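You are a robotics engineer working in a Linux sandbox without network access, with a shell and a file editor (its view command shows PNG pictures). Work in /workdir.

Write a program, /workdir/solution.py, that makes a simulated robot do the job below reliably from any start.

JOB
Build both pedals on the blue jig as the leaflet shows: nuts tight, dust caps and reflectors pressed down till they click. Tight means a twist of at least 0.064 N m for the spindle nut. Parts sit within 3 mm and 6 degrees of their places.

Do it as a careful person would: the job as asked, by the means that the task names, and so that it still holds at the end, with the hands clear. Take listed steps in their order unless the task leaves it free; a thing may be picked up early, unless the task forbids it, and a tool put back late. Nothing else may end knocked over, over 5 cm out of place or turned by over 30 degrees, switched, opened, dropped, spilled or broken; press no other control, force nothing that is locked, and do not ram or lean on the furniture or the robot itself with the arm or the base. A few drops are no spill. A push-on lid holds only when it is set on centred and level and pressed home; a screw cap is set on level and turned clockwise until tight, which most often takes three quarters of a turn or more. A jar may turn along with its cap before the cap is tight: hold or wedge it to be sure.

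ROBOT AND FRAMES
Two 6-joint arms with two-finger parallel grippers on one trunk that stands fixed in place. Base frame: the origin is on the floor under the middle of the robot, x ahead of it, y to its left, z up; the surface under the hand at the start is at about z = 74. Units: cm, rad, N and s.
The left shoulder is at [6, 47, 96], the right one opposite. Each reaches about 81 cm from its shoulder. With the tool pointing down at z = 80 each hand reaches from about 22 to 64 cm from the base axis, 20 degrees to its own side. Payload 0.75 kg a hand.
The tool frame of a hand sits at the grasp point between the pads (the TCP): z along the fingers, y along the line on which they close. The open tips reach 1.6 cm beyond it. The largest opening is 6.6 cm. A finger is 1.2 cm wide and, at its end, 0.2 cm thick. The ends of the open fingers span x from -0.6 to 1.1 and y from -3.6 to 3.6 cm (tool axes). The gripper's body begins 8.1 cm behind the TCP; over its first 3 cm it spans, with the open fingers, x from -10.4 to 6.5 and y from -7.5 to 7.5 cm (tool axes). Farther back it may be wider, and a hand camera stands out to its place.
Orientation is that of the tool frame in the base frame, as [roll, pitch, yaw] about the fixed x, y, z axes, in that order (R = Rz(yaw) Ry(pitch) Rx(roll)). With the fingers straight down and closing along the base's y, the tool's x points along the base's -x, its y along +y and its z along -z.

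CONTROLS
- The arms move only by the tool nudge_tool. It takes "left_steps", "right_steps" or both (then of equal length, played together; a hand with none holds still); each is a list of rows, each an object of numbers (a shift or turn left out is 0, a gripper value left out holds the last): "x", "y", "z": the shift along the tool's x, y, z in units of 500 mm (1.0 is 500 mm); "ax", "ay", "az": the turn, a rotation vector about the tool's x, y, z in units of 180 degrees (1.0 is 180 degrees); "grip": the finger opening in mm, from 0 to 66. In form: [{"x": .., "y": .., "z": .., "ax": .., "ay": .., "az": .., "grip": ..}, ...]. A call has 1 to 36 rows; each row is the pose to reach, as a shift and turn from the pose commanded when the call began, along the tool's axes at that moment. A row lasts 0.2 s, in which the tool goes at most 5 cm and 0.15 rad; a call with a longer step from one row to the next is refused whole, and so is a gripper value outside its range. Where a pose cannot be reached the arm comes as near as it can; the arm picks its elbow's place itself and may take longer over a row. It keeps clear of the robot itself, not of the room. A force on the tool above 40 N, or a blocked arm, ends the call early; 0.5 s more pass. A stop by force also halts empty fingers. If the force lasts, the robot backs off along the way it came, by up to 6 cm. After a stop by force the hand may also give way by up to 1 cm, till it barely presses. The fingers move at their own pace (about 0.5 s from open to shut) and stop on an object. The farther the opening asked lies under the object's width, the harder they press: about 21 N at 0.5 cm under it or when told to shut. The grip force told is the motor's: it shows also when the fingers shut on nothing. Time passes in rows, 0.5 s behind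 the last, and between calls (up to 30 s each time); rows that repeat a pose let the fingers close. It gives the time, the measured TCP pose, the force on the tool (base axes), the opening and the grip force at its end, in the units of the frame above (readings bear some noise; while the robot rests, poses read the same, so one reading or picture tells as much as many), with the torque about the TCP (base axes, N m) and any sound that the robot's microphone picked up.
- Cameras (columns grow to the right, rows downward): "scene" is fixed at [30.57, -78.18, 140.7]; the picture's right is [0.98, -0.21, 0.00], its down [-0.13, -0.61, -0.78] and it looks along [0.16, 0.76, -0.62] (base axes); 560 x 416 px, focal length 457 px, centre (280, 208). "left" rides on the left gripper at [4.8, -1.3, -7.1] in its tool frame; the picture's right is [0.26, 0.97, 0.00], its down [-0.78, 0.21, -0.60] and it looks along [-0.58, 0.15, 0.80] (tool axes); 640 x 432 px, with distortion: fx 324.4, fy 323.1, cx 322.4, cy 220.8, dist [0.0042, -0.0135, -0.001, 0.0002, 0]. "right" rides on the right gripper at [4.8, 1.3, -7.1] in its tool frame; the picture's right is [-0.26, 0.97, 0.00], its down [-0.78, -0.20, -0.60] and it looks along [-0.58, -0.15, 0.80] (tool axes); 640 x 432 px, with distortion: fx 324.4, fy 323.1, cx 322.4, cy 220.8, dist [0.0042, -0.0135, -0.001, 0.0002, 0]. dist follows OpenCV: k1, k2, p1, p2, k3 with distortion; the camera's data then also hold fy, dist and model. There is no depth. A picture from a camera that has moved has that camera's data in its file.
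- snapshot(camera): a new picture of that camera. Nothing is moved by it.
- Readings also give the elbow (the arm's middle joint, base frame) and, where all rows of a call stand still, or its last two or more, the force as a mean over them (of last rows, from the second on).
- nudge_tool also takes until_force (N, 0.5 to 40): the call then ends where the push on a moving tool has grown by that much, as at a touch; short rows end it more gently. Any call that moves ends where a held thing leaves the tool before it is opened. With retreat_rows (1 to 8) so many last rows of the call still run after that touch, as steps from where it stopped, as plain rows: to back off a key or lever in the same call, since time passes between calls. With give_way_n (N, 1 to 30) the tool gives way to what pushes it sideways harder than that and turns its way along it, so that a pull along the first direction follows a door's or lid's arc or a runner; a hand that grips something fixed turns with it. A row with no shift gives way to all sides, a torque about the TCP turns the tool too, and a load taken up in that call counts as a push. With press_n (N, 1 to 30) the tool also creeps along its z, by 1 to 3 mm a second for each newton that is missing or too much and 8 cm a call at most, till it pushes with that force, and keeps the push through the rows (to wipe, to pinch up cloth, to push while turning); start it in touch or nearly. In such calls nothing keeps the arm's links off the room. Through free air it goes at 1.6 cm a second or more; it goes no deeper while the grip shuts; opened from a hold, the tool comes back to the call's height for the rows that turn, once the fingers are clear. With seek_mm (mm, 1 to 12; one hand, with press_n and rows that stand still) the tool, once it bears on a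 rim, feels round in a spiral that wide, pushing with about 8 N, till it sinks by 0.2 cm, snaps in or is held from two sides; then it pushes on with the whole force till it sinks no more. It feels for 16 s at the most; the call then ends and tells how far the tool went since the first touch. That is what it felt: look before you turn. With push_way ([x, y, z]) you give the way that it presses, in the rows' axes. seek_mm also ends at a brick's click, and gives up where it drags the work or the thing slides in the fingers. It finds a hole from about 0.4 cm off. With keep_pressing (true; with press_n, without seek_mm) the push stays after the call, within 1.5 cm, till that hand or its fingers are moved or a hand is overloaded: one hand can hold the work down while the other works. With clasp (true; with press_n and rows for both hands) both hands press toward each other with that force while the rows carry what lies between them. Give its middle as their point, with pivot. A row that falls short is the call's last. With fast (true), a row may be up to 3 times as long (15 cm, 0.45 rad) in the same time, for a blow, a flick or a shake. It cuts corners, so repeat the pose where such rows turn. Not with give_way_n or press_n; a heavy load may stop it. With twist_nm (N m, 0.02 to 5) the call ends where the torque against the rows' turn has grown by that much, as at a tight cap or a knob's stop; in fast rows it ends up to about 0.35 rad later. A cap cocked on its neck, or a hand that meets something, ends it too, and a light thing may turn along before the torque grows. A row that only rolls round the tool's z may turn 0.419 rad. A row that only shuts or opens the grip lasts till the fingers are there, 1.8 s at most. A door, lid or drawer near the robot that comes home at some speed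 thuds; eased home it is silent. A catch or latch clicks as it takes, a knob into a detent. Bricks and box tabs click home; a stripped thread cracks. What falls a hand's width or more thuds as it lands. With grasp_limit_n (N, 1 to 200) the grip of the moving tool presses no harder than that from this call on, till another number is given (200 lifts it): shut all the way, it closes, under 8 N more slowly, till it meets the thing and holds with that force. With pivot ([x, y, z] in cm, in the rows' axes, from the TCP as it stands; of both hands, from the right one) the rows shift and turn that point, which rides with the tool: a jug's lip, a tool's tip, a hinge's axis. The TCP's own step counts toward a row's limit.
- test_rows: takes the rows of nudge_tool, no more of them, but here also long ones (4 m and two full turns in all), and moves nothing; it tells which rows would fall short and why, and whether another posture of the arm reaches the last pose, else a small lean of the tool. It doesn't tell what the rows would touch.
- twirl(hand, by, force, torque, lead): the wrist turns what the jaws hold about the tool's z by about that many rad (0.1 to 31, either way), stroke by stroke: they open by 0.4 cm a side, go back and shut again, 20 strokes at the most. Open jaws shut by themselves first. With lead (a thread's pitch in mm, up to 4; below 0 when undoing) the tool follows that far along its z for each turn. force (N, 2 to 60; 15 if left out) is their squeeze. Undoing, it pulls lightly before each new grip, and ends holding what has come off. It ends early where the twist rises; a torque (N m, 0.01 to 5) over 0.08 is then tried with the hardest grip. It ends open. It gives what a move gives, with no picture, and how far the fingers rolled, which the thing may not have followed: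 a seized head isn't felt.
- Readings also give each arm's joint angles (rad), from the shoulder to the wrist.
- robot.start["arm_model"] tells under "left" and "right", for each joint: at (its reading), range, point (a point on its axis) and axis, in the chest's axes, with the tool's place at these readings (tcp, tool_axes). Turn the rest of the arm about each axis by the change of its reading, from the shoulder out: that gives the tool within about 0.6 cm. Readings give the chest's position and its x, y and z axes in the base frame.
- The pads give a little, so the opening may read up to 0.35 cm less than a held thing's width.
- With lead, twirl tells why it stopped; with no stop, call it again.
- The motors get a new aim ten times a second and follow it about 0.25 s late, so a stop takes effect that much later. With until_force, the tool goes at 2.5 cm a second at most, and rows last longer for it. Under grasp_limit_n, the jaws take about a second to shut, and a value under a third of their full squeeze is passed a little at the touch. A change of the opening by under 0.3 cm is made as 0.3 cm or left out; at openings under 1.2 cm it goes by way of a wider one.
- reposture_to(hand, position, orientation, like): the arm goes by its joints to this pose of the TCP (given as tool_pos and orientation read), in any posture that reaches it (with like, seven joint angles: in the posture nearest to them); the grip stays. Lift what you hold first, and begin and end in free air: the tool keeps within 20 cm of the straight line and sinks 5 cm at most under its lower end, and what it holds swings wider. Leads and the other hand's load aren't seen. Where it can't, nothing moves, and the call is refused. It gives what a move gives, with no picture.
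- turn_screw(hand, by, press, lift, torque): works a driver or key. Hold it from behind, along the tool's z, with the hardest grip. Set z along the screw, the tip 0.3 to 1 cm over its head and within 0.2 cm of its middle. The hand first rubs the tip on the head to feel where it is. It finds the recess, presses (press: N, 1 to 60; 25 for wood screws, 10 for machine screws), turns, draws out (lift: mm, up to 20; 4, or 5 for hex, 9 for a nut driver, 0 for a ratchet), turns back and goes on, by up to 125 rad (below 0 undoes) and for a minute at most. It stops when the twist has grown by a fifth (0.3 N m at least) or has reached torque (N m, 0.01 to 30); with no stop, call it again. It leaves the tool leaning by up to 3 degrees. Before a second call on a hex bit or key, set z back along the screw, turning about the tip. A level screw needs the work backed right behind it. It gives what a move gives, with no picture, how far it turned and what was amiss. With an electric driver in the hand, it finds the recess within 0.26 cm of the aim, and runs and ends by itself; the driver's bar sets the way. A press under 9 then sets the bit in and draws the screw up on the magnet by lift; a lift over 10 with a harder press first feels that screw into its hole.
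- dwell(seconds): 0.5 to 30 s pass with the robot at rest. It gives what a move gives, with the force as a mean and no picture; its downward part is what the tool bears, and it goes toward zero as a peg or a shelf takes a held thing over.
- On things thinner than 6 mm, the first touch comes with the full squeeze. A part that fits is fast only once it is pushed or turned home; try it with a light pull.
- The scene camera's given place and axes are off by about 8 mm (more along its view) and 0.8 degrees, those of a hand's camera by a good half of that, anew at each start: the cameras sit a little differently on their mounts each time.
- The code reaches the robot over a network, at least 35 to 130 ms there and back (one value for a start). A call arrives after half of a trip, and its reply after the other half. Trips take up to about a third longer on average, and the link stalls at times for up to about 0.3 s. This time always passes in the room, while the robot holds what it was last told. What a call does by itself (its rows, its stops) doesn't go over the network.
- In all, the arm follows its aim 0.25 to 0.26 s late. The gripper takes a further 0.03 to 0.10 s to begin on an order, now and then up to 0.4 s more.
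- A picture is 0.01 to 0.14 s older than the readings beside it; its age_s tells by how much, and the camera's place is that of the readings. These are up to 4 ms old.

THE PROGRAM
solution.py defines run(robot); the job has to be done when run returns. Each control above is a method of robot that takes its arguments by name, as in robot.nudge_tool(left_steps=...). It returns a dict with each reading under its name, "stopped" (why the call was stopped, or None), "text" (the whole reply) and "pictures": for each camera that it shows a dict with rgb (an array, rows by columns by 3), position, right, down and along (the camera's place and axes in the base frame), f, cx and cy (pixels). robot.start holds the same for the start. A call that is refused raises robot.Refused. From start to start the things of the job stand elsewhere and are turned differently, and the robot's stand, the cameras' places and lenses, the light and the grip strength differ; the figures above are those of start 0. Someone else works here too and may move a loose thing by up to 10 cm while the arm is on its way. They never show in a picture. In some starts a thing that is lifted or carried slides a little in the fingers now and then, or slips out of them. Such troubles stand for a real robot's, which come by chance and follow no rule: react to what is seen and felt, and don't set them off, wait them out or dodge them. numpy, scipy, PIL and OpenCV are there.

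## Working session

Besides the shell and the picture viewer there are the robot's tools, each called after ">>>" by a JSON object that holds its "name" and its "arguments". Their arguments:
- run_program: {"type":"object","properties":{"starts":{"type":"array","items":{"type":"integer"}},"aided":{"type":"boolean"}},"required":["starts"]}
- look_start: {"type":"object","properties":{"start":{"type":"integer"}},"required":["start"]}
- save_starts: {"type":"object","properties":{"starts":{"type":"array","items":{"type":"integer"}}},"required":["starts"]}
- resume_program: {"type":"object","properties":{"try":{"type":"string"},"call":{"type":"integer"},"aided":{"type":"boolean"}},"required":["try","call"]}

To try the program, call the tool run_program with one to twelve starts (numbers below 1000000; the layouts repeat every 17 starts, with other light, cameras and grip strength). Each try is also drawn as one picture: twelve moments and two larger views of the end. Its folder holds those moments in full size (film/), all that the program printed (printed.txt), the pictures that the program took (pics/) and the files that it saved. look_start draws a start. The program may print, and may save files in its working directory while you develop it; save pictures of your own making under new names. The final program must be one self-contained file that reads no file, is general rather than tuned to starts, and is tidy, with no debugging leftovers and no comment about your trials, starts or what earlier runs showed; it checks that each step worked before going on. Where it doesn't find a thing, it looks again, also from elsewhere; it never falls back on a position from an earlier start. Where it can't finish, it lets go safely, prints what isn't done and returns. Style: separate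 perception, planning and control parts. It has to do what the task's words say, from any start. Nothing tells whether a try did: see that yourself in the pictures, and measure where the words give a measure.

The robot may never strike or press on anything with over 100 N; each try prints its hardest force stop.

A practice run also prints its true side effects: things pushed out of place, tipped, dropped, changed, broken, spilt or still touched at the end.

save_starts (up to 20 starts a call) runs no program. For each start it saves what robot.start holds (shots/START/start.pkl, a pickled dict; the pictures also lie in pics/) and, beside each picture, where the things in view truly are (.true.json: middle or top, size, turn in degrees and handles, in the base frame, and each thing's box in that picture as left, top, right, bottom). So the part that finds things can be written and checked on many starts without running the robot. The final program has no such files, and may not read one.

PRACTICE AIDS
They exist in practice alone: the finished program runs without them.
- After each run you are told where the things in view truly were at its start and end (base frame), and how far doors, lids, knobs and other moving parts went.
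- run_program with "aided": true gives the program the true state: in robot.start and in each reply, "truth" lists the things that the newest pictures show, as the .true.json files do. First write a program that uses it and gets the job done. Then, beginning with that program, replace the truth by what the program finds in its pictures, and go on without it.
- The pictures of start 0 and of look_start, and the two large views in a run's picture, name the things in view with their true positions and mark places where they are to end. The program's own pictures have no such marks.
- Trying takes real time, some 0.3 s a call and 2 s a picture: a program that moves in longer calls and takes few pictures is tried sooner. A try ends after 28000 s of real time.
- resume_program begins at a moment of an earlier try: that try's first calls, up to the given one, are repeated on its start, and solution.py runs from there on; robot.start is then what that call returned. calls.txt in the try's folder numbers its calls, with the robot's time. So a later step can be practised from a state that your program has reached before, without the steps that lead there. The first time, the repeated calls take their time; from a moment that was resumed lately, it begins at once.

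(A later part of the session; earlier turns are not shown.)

View /workdir/tmp/a.png

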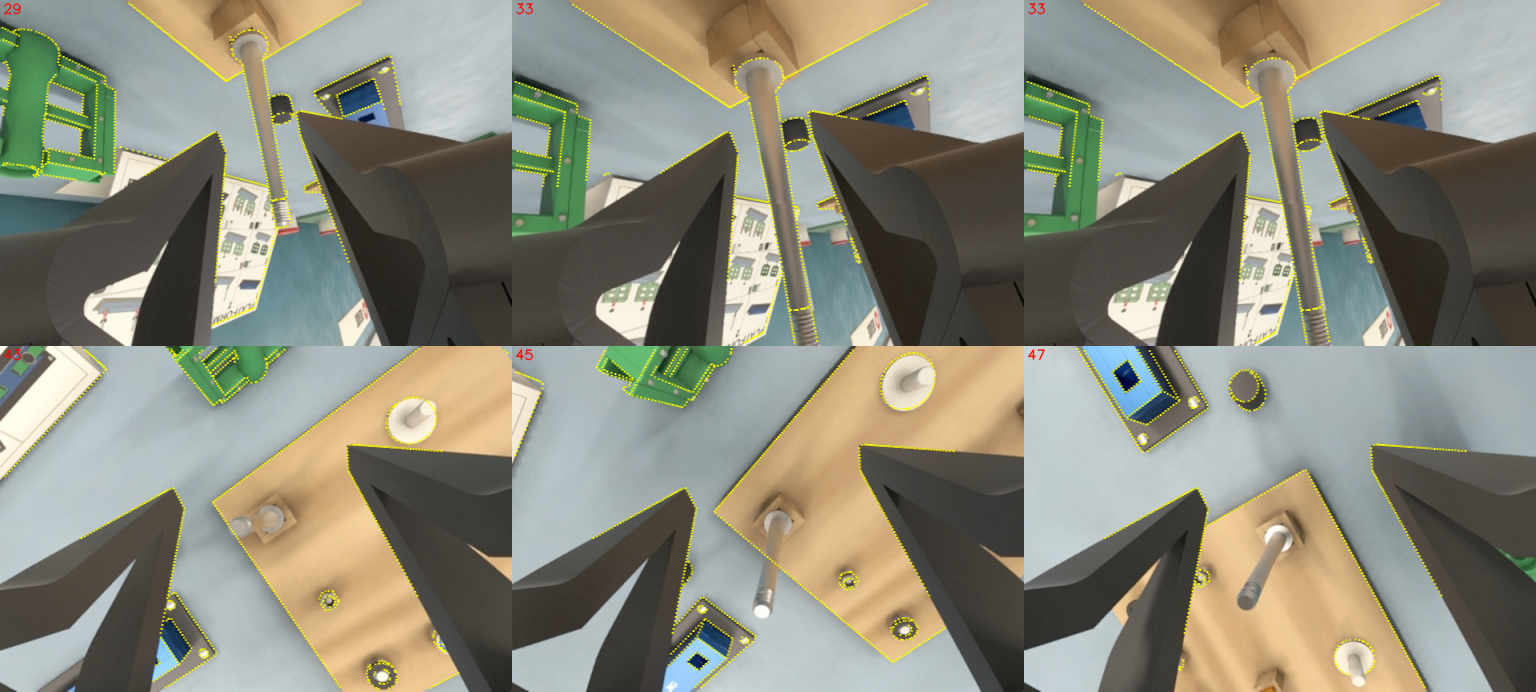

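```bash
cd /workdir; wc -l src/*.py; ls dev runs | head -150
```

```text
    88 src/p0_head.py
   118 src/p1_shape.py
   100 src/p2_things.py
   111 src/p3_filter.py
   274 src/p4_view.py
   140 src/p5_hand.py
   311 src/p6_scene.py
   435 src/p7_plan.py
   114 src/p8_arm.py
   362 src/p9_skills.py
   264 src/pa_job.py
  2317 total
dev:
an1.py
an2.py
an3.py
an4.py
an5.py
an6.py
an7.py
an8.py
an9.py
base0.py
cc.py
cl.py
drop.py
dry.py
drysum.py
e0.py
e1.py
e2.py
e3.py
e4.py
e5.py
e6.py
e7.py
ed.py
f1.py
f10.py
f2.py
f3.py
f4.py
f5.py
f6.py
f7.py
f8.py
f9.py
fake.py
fe.py
geo.json
geo.py
gm.py
jigpos.py
k1.py
k2.py
k3.py
k4.py
k5.py
k6.py
ld.py
lg.py
lib.py
only_survey.py
rec.py
rerun.py
res.sh
rp.py
s0.py
sheet.py
sl.py
st.py
stop_on.py
t1.py
t2.py
t3.py
t4.py
t5.py
tg.py
tq.py
vs.py
x2.py
x3.py
x4.py
x5.py
x6.py
x7.py
x8.py
x9.py
zoom.py

runs:
002_start5
003_start7
004_start7
005_start7
006_start7
007_start7
008_start7
009_start7
010_start7
011_start7
012_start7
013_start7
014_start7
015_start7
016_start7
017_start7
018_start7
019_start7
020_start7
021_start7
022_start7
023_start7
024_start7
025_start7
026_start7
027_start7
028_start7
029_start7
030_start7
031_start7
032_start7
033_start7
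034_start0
034_start1
034_start2
034_start3
034_start4
034_start5
034_start6
034_start7
034_start8
035_start0
035_start1
035_start2
035_start3
035_start4
035_start5
035_start6
035_start7
035_start8
036_start10
036_start11
036_start12
036_start13
036_start14
036_start15
036_start16
036_start9
037_start0
038_start0
039_start0
040_start0
040_start1
040_start3
040_start5
040_start7
040_start9
041_start100
041_start101
041_start102
041_start103
```

```bash
cd /workdir; cat src/p0_head.py src/p1_shape.py src/p2_things.py
```

```text
"""Builds two platform pedals on the blue jig, in the order of the leaflet.

Perception fits solid models of the things to the edges in the pictures and keeps their poses,
with the errors of arms and cameras, in one Kalman filter. Planning picks grasps that the arms
reach without touching anything else. Control brings the soft arms to those poses.
Lengths are in cm, angles in rad, forces in N.
"""
import collections
import contextlib
import functools
import itertools
import math

import cv2
import numpy as np
from scipy.spatial import ConvexHull
from scipy.spatial.transform import Rotation

# ======================================================================================
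# Geometry
# ======================================================================================

DEG = math.pi / 180
EX, EY, EZ = np.eye(3)


def turn(vector):
    """The rotation matrix of a rotation vector."""
    return cv2.Rodrigues(np.asarray(vector, float))[0]


def turn_vector(matrix):
    return Rotation.from_matrix(matrix).as_rotvec()


def rx(angle):
    return turn(EX * angle)


def ry(angle):
    return turn(EY * angle)


def rz(angle):
    return turn(EZ * angle)


def pose(position=(0, 0, 0), axes=None):
    result = np.eye(4)
    result[:3, 3] = position
    if axes is not None:
        result[:3, :3] = axes
    return result


def inverse(frame):
    return pose(-frame[:3, :3].T @ frame[:3, 3], frame[:3, :3].T)


def apply(frame, points):
    return np.asarray(points, float) @ frame[:3, :3].T + frame[:3, 3]


def shifted(frame, shift):
    return pose(frame[:3, 3] + shift, frame[:3, :3])


def skew(v):
    return np.array([[0, -v[2], v[1]], [v[2], 0, -v[0]], [-v[1], v[0], 0]])


def unit(v):
    return v / np.maximum(np.linalg.norm(v, axis=-1, keepdims=True), 1e-12)


def wrap(angle, period=2 * math.pi):
    return (angle + period / 2) % period - period / 2


def angle_between(a, b):
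    return math.acos(np.clip(unit(a) @ unit(b), -1, 1))


def twist_about(point, axes=np.eye(3)):
    """Maps a shift of a point and a turn about it, both along axes, to a twist about the origin."""
    return np.block([[axes, skew(point) @ axes], [np.zeros((3, 3)), axes]])


# ======================================================================================
# Perception: solid models
# ======================================================================================

COLOURS = dict(
    table=(135, 148, 158), wood=(205, 160, 105), jig=(35, 85, 150), socket=(10, 30, 70),
    plate=(62, 56, 55), screw=(205, 198, 190), green=(40, 115, 55), bore=(18, 58, 28),
    orange=(215, 120, 25), black=(42, 40, 40), finger=(44, 40, 38), steel=(165, 158, 150),
    white=(212, 200, 182), blue=(55, 80, 150), red=(190, 55, 50), brass=(185, 140, 30),
    nut=(112, 107, 104), hollow=(4, 4, 4), shiny=(170, 165, 160))
COLOUR_ID = {name: k for k, name in enumerate(COLOURS)}
CREASED = [COLOUR_ID['green'], COLOUR_ID['jig'], COLOUR_ID['black']]
GLINTING = [COLOUR_ID['shiny'], COLOUR_ID['brass']]


def colour_features(rgb):
    """Log brightness and two log colour ratios: their steps hardly depend on the light."""
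    mix = np.array([[0.2, 0.2, 0.2], [0.71, -0.71, 0], [0.41, 0.41, -0.82]], np.float32)
    return np.log(np.asarray(rgb, np.float32) + 35) @ mix.T


NOMINAL = colour_features(list(COLOURS.values()))


def box(x, y, z, colour):
    """A solid from its three ranges; a single number stands for a range about zero."""
    ranges = [r if np.ndim(r) else (-r, r) for r in (x, y, z)]
    return np.array(list(itertools.product(*ranges)), float), colour


def cylinder(radius, z, colour, at=(0, 0), sides=24):
    """An upright cylinder, or with two radii a cone."""
    angles = (np.arange(sides) + 0.5) * 2 * math.pi / sides
    rims = [np.column_stack([at[0] + r * np.cos(angles), at[1] + r * np.sin(angles), np.full(sides, h)])
            for r, h in zip(np.broadcast_to(radius, 2), z)]
    return np.vstack(rims), colour


class Shape:
    """A rigid thing made of coloured convex solids. Only the first `outlined` of them give edges.
    With a bore, 'through' or 'blind', the last solid is a hole along z."""

    def __init__(self, solids, outlined=None, bore=None):
        self.bore = bore
        self.solids = [points for points, _ in solids]
        self.points = np.vstack([points for points, _ in solids])
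        self.colours = np.array([COLOUR_ID[colour] for _, colour in solids])
        self.centres = np.array([(p.min(0) + p.max(0)) / 2 for p, _ in solids])
        self.radii = np.array([np.linalg.norm(p - c, axis=1).max() for (p, _), c in zip(solids, self.centres)])
        self.planes, ends, sides, owners, first = [], [], [], [], 0
        for k, (points, _) in enumerate(solids):
            hull = ConvexHull(points)
            self.planes.append(np.unique(hull.equations.round(6), axis=0))
            for f, corner in np.ndindex(hull.neighbors.shape):
                g = hull.neighbors[f, corner]
                normals = hull.equations[[f, g], :3]
                if f < g and normals[0] @ normals[1] < 0.9999 and (outlined is None or k < outlined):
                    ends.append(first + np.delete(hull.simplices[f], corner))
                    sides.append(normals)
                    owners.append(k - bool(bore and k == len(solids) - 1))
            first += len(points)
        self.ends = np.array(ends, int).reshape(-1, 2)
        self.sides = np.array(sides).reshape(-1, 2, 3)
        self.owners = np.array(owners, int)
        self.sharp = np.sum(self.sides[:, 0] * self.sides[:, 1], axis=1) < 0.7
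        self.middle = (self.points.min(0) + self.points.max(0)) / 2
        self.radius = np.linalg.norm(self.points - self.middle, axis=1).max()

    def visible_edges(self, eye):
        """The outlines and sharp edges that face the eye."""
        facing = np.einsum('ijk,ik->ij', self.sides, eye - self.points[self.ends[:, 0]]) > 0
        return np.flatnonzero((facing[:, 0] != facing[:, 1]) | (self.sharp & facing.all(1)))

    def cast(self, eye, rays):
        """Distance, solid and face where each unit ray from the eye first hits."""
        depth, solid, face = np.full(len(rays), np.inf), np.zeros(len(rays), int), np.zeros(len(rays), int)
        offsets = self.centres - eye
        along = rays @ offsets.T
        near = (np.sum(offsets ** 2, axis=1) - along ** 2 < self.radii ** 2) & (along > -self.radii)
        for k in np.flatnonzero(near.any(0)):
            which, planes = np.flatnonzero(near[:, k]), self.planes[k]
            slope = rays[which] @ planes[:, :3].T
            slope[slope == 0] = 1e-12
            reach = -(planes[:, :3] @ eye + planes[:, 3]) / slope
            entries, exits = np.where(slope < 0, reach, -np.inf), np.where(slope > 0, reach, np.inf)
            entry = entries.max(1)
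            hit = (entry < exits.min(1)) & (entry > 0) & (entry < depth[which])
            if self.bore and k == len(self.planes) - 1:
                passing = hit & (np.abs(planes[exits.argmin(1), 2]) > 0.9)
                depth[which[passing & (self.bore == 'through')]] = np.inf
                hit &= ~passing
            depth[which[hit]], solid[which[hit]], face[which[hit]] = entry[hit], k, entries.argmax(1)[hit]
        return depth, solid, face

    def distance(self, points, limit=3.0):
        """How far each point lies outside the shape: a lower bound, good up to limit."""
        result = np.full(len(points), limit)
        near = np.linalg.norm(points[:, None] - self.centres, axis=2) < self.radii + limit
        for k in np.flatnonzero(near.any(0)):
            which, planes = near[:, k], self.planes[k]
            outside = (points[which] @ planes[:, :3].T + planes[:, 3]).max(1)
            result[which] = np.minimum(result[which], outside)
        return result

    def surface(self, spacing):
        """Points all over the solids, about a spacing apart, with all their corners."""
        steps = [np.linspace(0, 1, math.ceil(4 * radius / spacing) + 1) for radius in self.radii]
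        points = np.vstack([np.array([(u, v, 1 - u - v) for u in step for v in step if u + v < 1.001]) @ solid[face]
                            for solid, step in zip(self.solids, steps) for face in ConvexHull(solid).simplices])
        return np.vstack([self.points, points[np.unique(np.round(points / spacing), axis=0, return_index=True)[1]]])


def ring_shape(height, bore, *bands, sides=24):
    """A flat ring whose faces show (radius, colour) bands from the outside in."""
    solids = [cylinder(r, (-0.003 * k, height + 0.003 * k), c, sides=sides) for k, (r, c) in enumerate(bands)]
    return Shape(solids + [cylinder(bore, (-0.012, height + 0.012), 'shiny')], bore='through')


TABLE = 74.0
TRAY_HEIGHT = 1.4
JIG_TOP = 3.1
SOCKET_Y = 6.8
SOCKET_FLOOR = 1.2
PEG_HEIGHT = 0.9
SPINDLE_LENGTH = 12.6
FRAME_TOP = 8.31
CHANNEL_X = 4.3
REFLECTOR_LENGTH = 6.2
NUT_HOME = 11.67
NUT_PITCH = 0.125
CAP_HEIGHT = 2.0
FINGER_TIP = 1.6

# Where the left tray holds its parts, from the middle of its row of rings; the right one mirrors it.
TRAY_PLACES = {'spindle': (15.2, -8.7, 0), 'seal': (0, -8.7, PEG_HEIGHT), 'inner bearing': (0, -2.9, PEG_HEIGHT),
               'outer bearing': (0, 2.9, PEG_HEIGHT), 'washer': (0, 8.7, PEG_HEIGHT), 'nut': (7.2, -8.7, PEG_HEIGHT),
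               'reflector 1': (7.2, 3.1, 0), 'reflector 2': (7.2, 8.9, 0)}


def tray_shape(side):
    solids = [box((-3.47, 19.42), (-12.34 * side, 12.56 * side), (-TRAY_HEIGHT, 0), 'wood'),
              cylinder(1.7, (0, 0.37), 'white', (15.26, 4.32 * side)),
              cylinder(0.5, (0, 2.4), 'white', (15.26, 4.32 * side), 8)]
    for name, (x, y, z) in TRAY_PLACES.items():
        y *= side
        if z:
            solids.append(cylinder(0.6, (0, z - 0.01), 'steel', (x, y), 8))
        else:
            half_x, half_y, top = (1.3, 1.4, 1.5) if name == 'spindle' else (1.1, 0.7, 1.4)
            solids.append(box((x - half_x, x + half_x), (y - half_y, y + half_y), (0, top), 'wood'))
    return Shape(solids, outlined=2)


def jig_shape():
    solids = [box(3.59, 10.81, (0, 0.5), 'plate'), box(1.83, 9.2, (0.5, JIG_TOP), 'jig')]
    for end in (-1, 1):
        solids.append(box(0.77, (end * SOCKET_Y - 0.89, end * SOCKET_Y + 0.89), (1, JIG_TOP + 0.003), 'socket'))
        solids += [cylinder(0.44, (0.1, 0.56), 'screw', (x, end * 10.01), 12) for x in (-2.81, 2.81)]
    return Shape(solids)


def leaflet_shape():
    """The leaning card, from the middle of its foot."""
    corners = [(x + back, y, z) for x, z in ((0, 0), (15, 26)) for y in (-21.2, 21.2) for back in (0, 0.4)]
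    return Shape([(np.array(corners, float), 'white')])


def body_shape():
    """The pedal body, with its barrel along z and its channels at the ends of x.
    The barrel is a little short, so that the bearing in its bore shows."""
    solids = [cylinder(1.28, (0, 1.55), 'green'), cylinder((1.28, 0.91), (1.55, 2.6), 'green'),
              cylinder(0.91, (2.6, 6.4), 'green'), cylinder((0.91, 1.03), (6.4, 7.25), 'green'),
              cylinder(1.03, (7.25, 8.7), 'green'), cylinder(0.87, (8.3, 8.703), 'bore')]
    for end in (-1, 1):
        for x, y, z in (((1.03, 4), 0.99, (7.48, FRAME_TOP)), ((1.03, 4), 0.99, (0.69, 1.47)),
                        ((0.9, 3.5), 0.28, (4.11, 4.87)), ((3.45, 4), 0.99, (1.47, 7.48)),
                        ((4, 4.75), 0.75, (1.45, 2)), ((4, 4.75), (0.75, 0.99), (1.45, FRAME_TOP)),
                        ((4, 4.75), (-0.75, -0.99), (1.45, FRAME_TOP)), ((4.6, 4.75), (0.56, 0.75), (2, FRAME_TOP)),
                        ((4.6, 4.75), (-0.56, -0.75), (2, FRAME_TOP))):
            solids.append(box(end * np.array(x), y, z, 'green'))
    return Shape(solids)


def finger_shape(side):
    """One finger in the tool's axes, with the gap shut; its wedge gives edges and its root only hides."""
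    wedge = [(x, y, FINGER_TIP) for x in (-0.17, 0.82) for y in (0, 0.18)]
    wedge += [(-1.79, 0.44, -3), (-1.79, 2.18, -3), (1.32, 0.44, -3), (1.74, 2.18, -3)]
    root = [(-1.6, 0.42, -2.4), (1.6, 0.42, -2.4), (-1.6, 2.0, -2.4), (1.7, 2.1, -2.4), (2.6, 0.5, -3.2),
            (2.7, 2.9, -3.2), (0, 3.4, -4), (2.7, 0.8, -8), (2.7, 3.6, -8), (-3.4, 0.8, -8), (-3.4, 3.6, -8)]
    return Shape([(np.array(points) * [1, side, 1], 'finger') for points in (wedge, root)], outlined=1)


SHAPES = {
    'spindle': Shape([cylinder(0.69, (0, 1.2), 'shiny'), box(0.7, 0.8, (1.2, 2.05), 'nut'), cylinder(1.05, (2.05, 2.35), 'shiny'),
                      cylinder(0.59, (2.35, 3.3), 'shiny'), cylinder((0.59, 0.36), (3.3, 10), 'shiny'),
                      cylinder(0.36, (10, 11.4), 'shiny'), cylinder(0.36, (11.4, SPINDLE_LENGTH), 'steel')]),
    'seal': ring_shape(0.3, 0.6, (1.08, 'black')),
    'inner bearing': ring_shape(0.5, 0.6, (1.07, 'steel'), (0.93, 'blue'), (0.73, 'steel')),
    'outer bearing': ring_shape(0.5, 0.39, (0.81, 'steel'), (0.67, 'red'), (0.52, 'steel')),
    'washer': ring_shape(0.2, 0.4, (0.8, 'brass')),
    'nut': ring_shape(0.6, 0.43, (0.74, 'nut'), sides=6),
    'cap': Shape([cylinder(1.29, (0, 1.62), 'black'), cylinder((1.29, 1.09), (1.62, CAP_HEIGHT), 'black'),
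                  cylinder(1.03, (-0.003, 1.8), 'hollow')], outlined=2, bore='blind'),
    'reflector': Shape([box(0.21, 0.64, (0, 5.6), 'orange'), box(0.22, 0.66, (5.6, REFLECTOR_LENGTH), 'black')]),
    'body': body_shape()}

# The least turn about z, in degrees, after which a part looks the same; the others are round.
PERIODS = {'spindle': 180, 'nut': 60, 'reflector': 180, 'body': 180}

# How a part may rest on a level top: its axes, and the height of its origin.
RESTS = {kind: {'upright': (np.eye(3), 0.0)} for kind in SHAPES}
RESTS['spindle'] = {'lying': (ry(93.7 * DEG), 1.18)}
RESTS['nut']['lying'] = ry(90 * DEG), 0.64
RESTS['cap'].update(lying=(ry(90 * DEG), 1.29), inverted=(ry(180 * DEG), CAP_HEIGHT))
RESTS['reflector'] = {'lying': (ry(90 * DEG), 0.22), 'on edge': (ry(90 * DEG) @ rz(90 * DEG), 0.66)}
RESTS['body']['lying'] = ry(91 * DEG) @ rz(90 * DEG), 1.28
```

```bash
cd /workdir; cat src/p3_filter.py src/p4_view.py
```

```text
# ======================================================================================
# Perception: the filter of poses
# ======================================================================================

class Belief:
    """The joint covariance of all uncertain poses and errors; each member owns some of its rows."""

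    def __init__(self):
        self.cov = np.zeros((0, 0))
        self.members = []

    def add(self, member, sigmas):
        first = len(self.cov)
        self.cov = np.pad(self.cov, (0, len(sigmas)))
        rows = slice(first, len(self.cov))
        self.cov[rows, rows] = np.diag(np.square(sigmas))
        self.members.append(member)
        return rows

    def zero(self):
        return np.zeros(len(self.cov))

    def commit(self, delta, information):
        for member in self.members:
            member.correct(delta[member.rows])
        cov = np.linalg.solve(np.eye(len(delta)) + self.cov @ information, self.cov)
        self.cov = (cov + cov.T) / 2

    def observe(self, rows, errors, sigmas):
        """Takes in measurements: rows times the change of the belief should be errors."""
        rows = np.atleast_2d(rows) / np.reshape(sigmas, (-1, 1))
        gain = np.linalg.solve(rows @ self.cov @ rows.T + np.eye(len(rows)), np.atleast_1d(errors) / sigmas)
        self.commit(self.cov @ rows.T @ gain, rows.T @ rows)


def spread(shift, angle):
    """Six standard deviations from a shift and a turn in degrees, each one number or three."""
    return np.concatenate([np.broadcast_to(shift, 3), np.broadcast_to(angle, 3) * DEG])


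class Frame:
    """An uncertain pose in a parent frame, or in the base frame."""

    def __init__(self, belief, parent, local, sigmas):
        self.belief, self.parent, self.local = belief, parent, local
        self.rows = belief.add(self, sigmas)

    def corrected(self, delta):
        return pose(self.local[:3, 3] + delta[:3], turn(delta[3:]) @ self.local[:3, :3])

    def correct(self, delta):
        self.local = self.corrected(delta)

    def placed(self, delta):
        """The pose in the base frame under a change of the belief, and its twist per row."""
        above, jacobian = self.parent.placed(delta) if self.parent else (np.eye(4), np.zeros((6, len(delta))))
        result = above @ self.corrected(delta[self.rows])
        jacobian[:, self.rows] += twist_about(result[:3, 3], above[:3, :3])
        return result, jacobian

    @property
    def pose(self):
        return self.parent.pose @ self.local if self.parent else self.local

    @property
    def position(self):
        return self.pose[:3, 3]

    @property
    def axis(self):
        return self.pose[:3, 2]

    def seen_from(self, other):
        """The pose in another frame, and its shift and turn there per row of the belief."""
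        (own, jacobian), (above, carried) = self.placed(self.belief.zero()), other.placed(self.belief.zero())
        return inverse(above) @ own, np.linalg.solve(twist_about(own[:3, 3], above[:3, :3]), jacobian - carried)

    def loosen(self, sigmas, about=None):
        """Adds doubt along the parent's axes, or along and about the axes of a pose in the base frame."""
        change = np.eye(6)
        if about is not None:
            about = inverse(self.parent.pose) @ about if self.parent else about
            change = twist_about(about[:3, 3] - self.local[:3, 3], about[:3, :3])
        self.belief.cov[self.rows, self.rows] += change @ np.diag(np.square(sigmas)) @ change.T

    def reset(self, parent, local, sigmas):
        """Forgets what was known and starts from a new pose."""
        self.parent, self.local = parent, local
        self.belief.cov[self.rows] = 0
        self.belief.cov[:, self.rows] = 0
        self.loosen(sigmas)

    def attach(self, parent):
        """Keeps the pose and what is known of it, but moves with another parent from now on."""
        zero, cov = self.belief.zero(), self.belief.cov
        own, jacobian = self.placed(zero)
        above, carried = parent.placed(zero) if parent else (np.eye(4), 0)
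        change = np.eye(len(zero))
        change[self.rows] = np.linalg.solve(twist_about(own[:3, 3], above[:3, :3]), jacobian - carried)
        self.belief.cov = change @ cov @ change.T
        self.parent, self.local = parent, inverse(above) @ own


class Thing(Frame):
    """A frame with a shape that the cameras can see."""

    def __init__(self, belief, name, shape, parent, local, sigmas):
        super().__init__(belief, parent, local, sigmas)
        self.name, self.shape = name, shape


# ======================================================================================
# Perception: fitting the models to a picture
# ======================================================================================

class Outline:
    """Points along the edges that a thing should show, with the colour step expected across each."""

    def __init__(self, thing, points, normals, steps, creases):
        self.thing, self.points, self.normals, self.steps, self.creases = thing, points, normals, steps, creases
        self.targets = self.strengths = self.residuals = np.zeros(len(points))

    def support(self):
        """The share of the outline that the picture bears out."""
        weights = np.where(self.creases, 0.3, 1.0)
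        found = np.minimum(2 * self.strengths, 1) * (np.abs(self.residuals) < 1.5)
        return float(weights @ found / (weights.sum() + 3))


class View:
    """One picture, the frame of the camera that took it and the things that may show in it."""

    def __init__(self, picture, camera, things):
        self.rgb, self.camera, self.things, self.belief = picture['rgb'], camera, things, camera.belief
        self.focal = np.array([picture['f'], picture.get('fy', picture['f'])])
        self.centre = np.array([picture['cx'], picture['cy']])
        self.dist = np.array(picture.get('dist', np.zeros(5)), float)
        self.size = np.array(self.rgb.shape[1::-1])
        self.features = colour_features(self.rgb)
        self.count = 0

    def _distort(self, flat):
        k1, k2, p1, p2, k3 = self.dist
        x, y = flat[..., 0], flat[..., 1]
        r2 = np.minimum(x * x + y * y, 2.5)
        tangent = np.stack([2 * p1 * x * y + p2 * (r2 + 2 * x * x), p1 * (r2 + 2 * y * y) + 2 * p2 * x * y], -1)
        return flat * (1 + r2 * (k1 + r2 * (k2 + r2 * k3)))[..., None] + tangent

    def project(self, local):
        """Pixels of points given in the camera's frame."""
        return self._distort(local[..., :2] / np.maximum(local[..., 2:], 0.5)) * self.focal + self.centre

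    def rays(self, pixels):
        """Unit rays in the camera's frame through pixels."""
        seen = flat = (pixels - self.centre) / self.focal
        for _ in range(2):
            flat = flat + seen - self._distort(flat)
        return unit(np.concatenate([flat, np.ones_like(flat[..., :1])], -1))

    def pixels(self, points):
        """Pixels of points given in the base frame."""
        return self.project(apply(inverse(self.camera.pose), points))

    def inside(self, pixels, margin=3):
        return np.all((pixels > margin) & (pixels < self.size - 1 - margin), axis=-1)

    def on_level(self, pixels, height):
        """Where the rays through pixels meet a level plane."""
        camera = self.camera.pose
        rays = self.rays(np.asarray(pixels, float)) @ camera[:3, :3].T
        return camera[:3, 3] + rays * ((height - camera[2, 3]) / np.minimum(rays[..., 2:], -1e-3))

    def cast(self, pixels, delta, without=None):
        """Depth, thing (-1 for none), solid, face and colour that the models show at pixels."""
        rays, camera = self.rays(pixels), self.camera.placed(delta)[0]
        depth, hits = np.full(len(rays), np.inf), np.full((4, len(rays)), -1)
        hits[3] = COLOUR_ID['table']
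        for k, thing in enumerate(self.things):
            eye = inverse(thing.placed(delta)[0]) @ camera
            reach, solid, face = thing.shape.cast(eye[:3, 3], rays @ eye[:3, :3].T)
            nearer = (reach < depth) & (thing is not without)
            depth[nearer] = reach[nearer]
            hits[:, nearer] = np.stack([np.full(len(rays), k), solid, face, thing.shape.colours[solid]])[:, nearer]
        return (depth, *hits)

    def silhouette(self, solids, place, mask=None):
        """A mask of the pixels that solids cover at a pose."""
        mask = np.zeros(self.rgb.shape[:2], np.uint8) if mask is None else mask
        local = inverse(self.camera.pose) @ place
        for points in solids:
            seen = apply(local, points)
            if seen[:, 2].max() > 1:
                corners = np.round(16 * self.project(seen).clip(-4000, 4000)).astype(np.int32)
                cv2.fillConvexPoly(mask, cv2.convexHull(corners), 1, shift=4)
        return mask

    def _edge_points(self, thing, camera, delta, spacing):
        """Evenly spaced points on a thing's edges within the picture, with their solids and normals."""
        shape, local = thing.shape, inverse(camera) @ thing.placed(delta)[0]
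        edges = shape.visible_edges(inverse(local)[:3, 3])
        ends = shape.points[shape.ends[edges]]
        lengths = np.linalg.norm(np.diff(self.project(apply(local, ends)), axis=1)[:, 0], axis=1).clip(1e-6, 900)
        total = np.concatenate([[0], np.cumsum(lengths)])
        marks = np.arange(spacing / 2, total[-1], spacing)
        edge = np.searchsorted(total, marks) - 1
        share = ((marks - total[edge]) / lengths[edge])[:, None]
        points = ends[edge, 0] * (1 - share) + ends[edge, 1] * share
        seen = apply(local, points)
        pixels = self.project(seen)
        tangents = unit(self.project(apply(local, points + 0.01 * unit(ends[edge, 1] - ends[edge, 0]))) - pixels)
        keep = self.inside(pixels) & (seen[:, 2] > 2)
        return [a[keep] for a in (points, pixels, tangents[:, ::-1] * [1, -1], np.linalg.norm(seen, axis=1),
                                  shape.owners[edges[edge]])]

    def outlines(self, things, delta, spacing=3.0):
        """The outlines of things as the camera should see them, without their hidden stretches."""
        camera = self.camera.placed(delta)[0]
        parts = [self._edge_points(thing, camera, delta, spacing) for thing in things]
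        points, pixels, normals, depths, solids = map(np.concatenate, zip(*parts))
        owners = np.repeat([self.things.index(thing) for thing in things], [len(part[0]) for part in parts])
        probes = pixels + np.array([-0.5, 0.5, -1.6, 1.6])[:, None, None] * normals
        reach, thing, solid, face, colour = (a.reshape(4, -1) for a in self.cast(probes.reshape(-1, 2), delta))
        own = ((thing == owners) & (solid == solids) & (np.abs(reach - depths) < 0.03 * depths))[:2]
        covered = (reach[:2] < depths - 0.03 * depths).any(0)
        crease = colour[2] == colour[3]
        broken = (np.abs(np.minimum(reach[0], 999) - np.minimum(reach[1], 999)) > 0.3) | (own.all(0) & (face[0] != face[1]))
        usable = own.any(0) & ~covered & (colour[:2] == colour[2:]).all(0)
        usable &= ~crease | (broken & np.isin(colour[2], CREASED))
        outward, steps = np.where(own[0], 1.0, -1.0)[:, None], NOMINAL[colour[3]] - NOMINAL[colour[2]]
        crease |= np.isin(colour[2:], GLINTING).any(0) | (np.linalg.norm(steps, axis=1) < 0.15)
        steps = np.where(crease[:, None], [0.2, 0, 0], steps * outward)
        chosen = [(one, usable & (owners == self.things.index(one))) for one in things]
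        return [Outline(one, points[k], (normals * outward)[k], steps[k], crease[k]) for one, k in chosen if k.sum() >= 5]

    @functools.lru_cache(maxsize=5)
    def _slopes(self, scale):
        """Colour steps to the right and downward, blurred to a scale."""
        blurred = cv2.GaussianBlur(self.features, (0, 0), scale) * (2.5 * math.hypot(scale, 1.2) / 8)
        return cv2.Sobel(blurred, -1, 1, 0), cv2.Sobel(blurred, -1, 0, 1)

    def _response(self, outline, pixels, scale):
        """How well the colour steps at pixels (points by trials by 2) match those of the outline.
        Where the hue changes as it should, shade may make either side the brighter one."""
        where = np.ascontiguousarray(pixels, np.float32)
        right, down = (cv2.remap(s, where, None, cv2.INTER_LINEAR) for s in self._slopes(scale))
        normals, size = outline.normals[:, None, None].astype(np.float32), np.linalg.norm(outline.steps, axis=1)[:, None]
        across = right * normals[..., 0] + down * normals[..., 1]
        along = np.einsum('ijk,ik->ij', across, (outline.steps / size).astype(np.float32))
        hue = np.linalg.norm(outline.steps[:, 1:], axis=1, keepdims=True) + 1e-6
        tint = np.einsum('ijk,ik->ij', across[..., 1:], (outline.steps[:, 1:] / hue).astype(np.float32))
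        shaded = np.hypot(tint, across[..., 0]) * np.clip(tint / (0.3 * hue), 0, 1) * (hue > 0.2)
        along = np.where(outline.creases[:, None], np.linalg.norm(across, axis=2), np.maximum(along, shaded))
        purity = along ** 2 / (np.sum(right ** 2 + down ** 2, axis=2) + 4e-4)
        return along, np.minimum(along / (0.6 * size), 1) * purity

    def _motion(self, outline, delta):
        """The outline's pixels, their change with a twist of the thing, and that twist per row."""
        (camera, carried), (place, jacobian) = self.camera.placed(delta), outline.thing.placed(delta)
        points = apply(place, outline.points)
        x, y, z = (local := apply(inverse(camera), points)).T
        slope = np.array([[1 / z, 0 * z, -x / z ** 2], [0 * z, 1 / z, -y / z ** 2]]).transpose(2, 0, 1)
        slope = slope * self.focal[:, None] @ camera[:3, :3].T
        return self.project(local), np.concatenate([slope, np.cross(points[:, None], slope)], 2), jacobian - carried

    def _match(self, outline, delta, reach):
        """Looks along each normal for the nearest edge of the right colours."""
        pixels = self._motion(outline, delta)[0]
        offsets = np.arange(-reach - 1, reach + 1.1, 0.5)
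        along, score = self._response(outline, pixels[:, None] + offsets[:, None] * outline.normals[:, None], 0.8)
        peaks = (along[:, 2:-2] >= along[:, 1:-3]) & (along[:, 2:-2] > along[:, 3:-1])
        best = np.argmax(score[:, 2:-2] * peaks * np.exp(-(offsets[2:-2] / reach) ** 2), axis=1) + 2
        rows = np.arange(len(best))
        before, peak, after = (along[rows, best + k] for k in (-2, 0, 2))
        fine = np.clip((before - after) / np.minimum(2 * (before - 2 * peak + after), -1e-6), -0.5, 0.5)
        outline.targets = np.sum(pixels * outline.normals, axis=1) + offsets[best] + fine
        outline.strengths = score[rows, best] * peaks[rows, best - 2]

    def _step(self, outlines, delta, tolerance):
        """One robust Gauss-Newton step; each outline may be a little wider or larger than its model."""
        information, pull = np.zeros_like(self.belief.cov), np.zeros_like(delta)
        for outline in outlines:
            pixels, motion, twist = self._motion(outline, delta)
            outline.residuals = outline.targets - np.sum(pixels * outline.normals, axis=1)
            weights = outline.strengths * np.where(outline.creases, 0.4, 1) / (1 + (outline.residuals / tolerance) ** 2) ** 2
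            weights = weights / (0.6 ** 2 * (1 + weights.sum() / 40))
            growth = np.sum((pixels - pixels.mean(0)) * outline.normals, axis=1) * 0.025 / outline.thing.shape.radius
            rows = np.column_stack([np.einsum('ij,ijk->ik', outline.normals, motion), outline.residuals,
                                    np.full(len(weights), 0.4), growth])
            sums = rows.T @ (rows * weights[:, None])
            sums = sums[:7, :7] - sums[:7, 7:] @ np.linalg.solve(sums[7:, 7:] + np.eye(2), sums[7:, :7])
            information += twist.T @ sums[:6, :6] @ twist
            pull += twist.T @ sums[:6, 6]
        cov = self.belief.cov
        return np.linalg.solve(np.eye(len(delta)) + cov @ information, cov @ (pull + information @ delta)), information

    def _search(self, outlines, rng):
        """Tries many poses that the belief allows, from coarse to fine, and returns the best."""
        zero = self.belief.zero()
        values, vectors = np.linalg.eigh(self.belief.cov)
        root = vectors * np.sqrt(np.maximum(values, 0))
        every = max(1, sum(len(o.points) for o in outlines) // 200)
        few = [Outline(o.thing, *(a[::every] for a in (o.points, o.normals, o.steps, o.creases))) for o in outlines]
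        starts, motions = zip(*[(p, m @ (t @ root)) for p, m, t in (self._motion(o, zero) for o in few)])
        stacked = np.concatenate(motions).reshape(-1, len(zero))
        _, sizes, modes = np.linalg.svd(stacked / math.sqrt(len(stacked) / 2), full_matrices=False)
        modes, sizes = modes[:7], sizes[:7]
        best, width = np.zeros((1, len(sizes))), 1.4 * sizes[0]
        while width > 1.5:
            scale = float(2 ** np.clip(round(math.log2(width / 4)), 0, 3))
            trials = best[rng.integers(len(best), size=700)]
            trials[1:] += rng.normal(size=(699, len(sizes))) * np.minimum(width / np.maximum(sizes, 1e-6), 1.2)
            score = -0.003 * np.sum(trials ** 2, axis=1) * sum(len(o.points) for o in few)
            for outline, start, motion in zip(few, starts, motions):
                pixels = start[:, None] + (motion @ modes.T @ trials.T).transpose(0, 2, 1)
                score += np.where(outline.creases, 0.3, 1) @ self._response(outline, pixels, scale)[1]
            best, width = trials[np.argsort(-score)[:8]], width / 2.2
        return root @ modes.T @ best[0]

    def match(self, things, seed=0):
        """How well things can be made to fit, with that change of the belief and its information."""
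        delta, information = self.belief.zero(), np.zeros_like(self.belief.cov)
        outlines = self.outlines(things, delta) if things else []
        if outlines:
            delta = self._search(outlines, np.random.default_rng(seed))
            for passes in (((7, 4.0), (5, 2.5)), ((4, 1.8), (3, 1.3), (2, 1.0))):
                outlines = self.outlines(things, delta)
                for reach, tolerance in passes:
                    for outline in outlines:
                        self._match(outline, delta, reach)
                    for _ in range(2):
                        delta, information = self._step(outlines, delta, tolerance)
        counts = [len(outline.points) for outline in outlines]
        self.count = sum(counts)
        return np.dot(counts, [outline.support() for outline in outlines]) / max(self.count, 1), delta, information

    def fit(self, things, least=0.45):
        """Fits things together and, if the picture bears them out, takes the fit into the belief."""
        support, delta, information = self.match(things)
        if support >= least:
            self.belief.commit(delta, information)
        return support

    def track(self, thing, doubts, about=None, least=0.45):
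        """Fits a thing that may have moved, allowing for the least of some doubts that gives a good fit."""
        before, best = self.belief.cov, (-np.inf,)
        for k, doubt in enumerate(doubts):
            self.belief.cov = before.copy()
            thing.loosen(doubt, about)
            support, delta, information = self.match([thing])
            if support - 0.05 * k > best[0]:
                best = support - 0.05 * k, support, delta, information, self.belief.cov
            if support > 0.72:
                break
        _, support, delta, information, cov = best
        self.belief.cov = cov if support >= least else before
        if support >= least:
            self.belief.commit(delta, information)
        return support

    def _inner_pixels(self, thing, place):
        pixels = np.argwhere(cv2.erode(self.silhouette(thing.shape.solids, place), np.ones((3, 3), np.uint8)))
        return pixels[::len(pixels) // 600 + 1]

    def likeness(self, thing, delta):
        """How well the light and shade within a thing agree with its model, lit from above."""
        place = self.camera.pose @ inverse(self.camera.placed(delta)[0]) @ thing.placed(delta)[0]
        pixels = self._inner_pixels(thing, place)
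        _, owner, solid, face, colour = self.cast(pixels[:, ::-1].astype(float), delta)
        own = owner == self.things.index(thing)
        if own.sum() < 20:
            return 0.0
        upward = np.array([thing.shape.planes[s][f, :3] for s, f in zip(solid[own], face[own])]) @ place[2, :3]
        errors = self.features[(*pixels[own].T, 0)] - NOMINAL[colour[own], 0] - 0.17 * upward
        return math.exp(-np.mean(np.abs(errors - np.median(errors))) / 0.07)

    def presence(self, thing):
        """The share of a thing's pixels whose colour is more like its own than like that of what lies behind it.
        It is about a half where the colours don't tell."""
        pixels, weights = self._inner_pixels(thing, thing.pose), np.array([0.2, 1, 1])
        front, behind = (self.cast(pixels[:, ::-1].astype(float), self.belief.zero(), without)[4] for without in (None, thing))
        seen, telling = self.features[(*pixels.T,)], np.square(NOMINAL[front] - NOMINAL[behind]) @ weights > 0.2 ** 2
        nearer = np.square(seen - NOMINAL[front]) @ weights < np.square(seen - NOMINAL[behind]) @ weights
        return (np.sum(nearer & telling) + 8) / (np.sum(telling) + 16)
```

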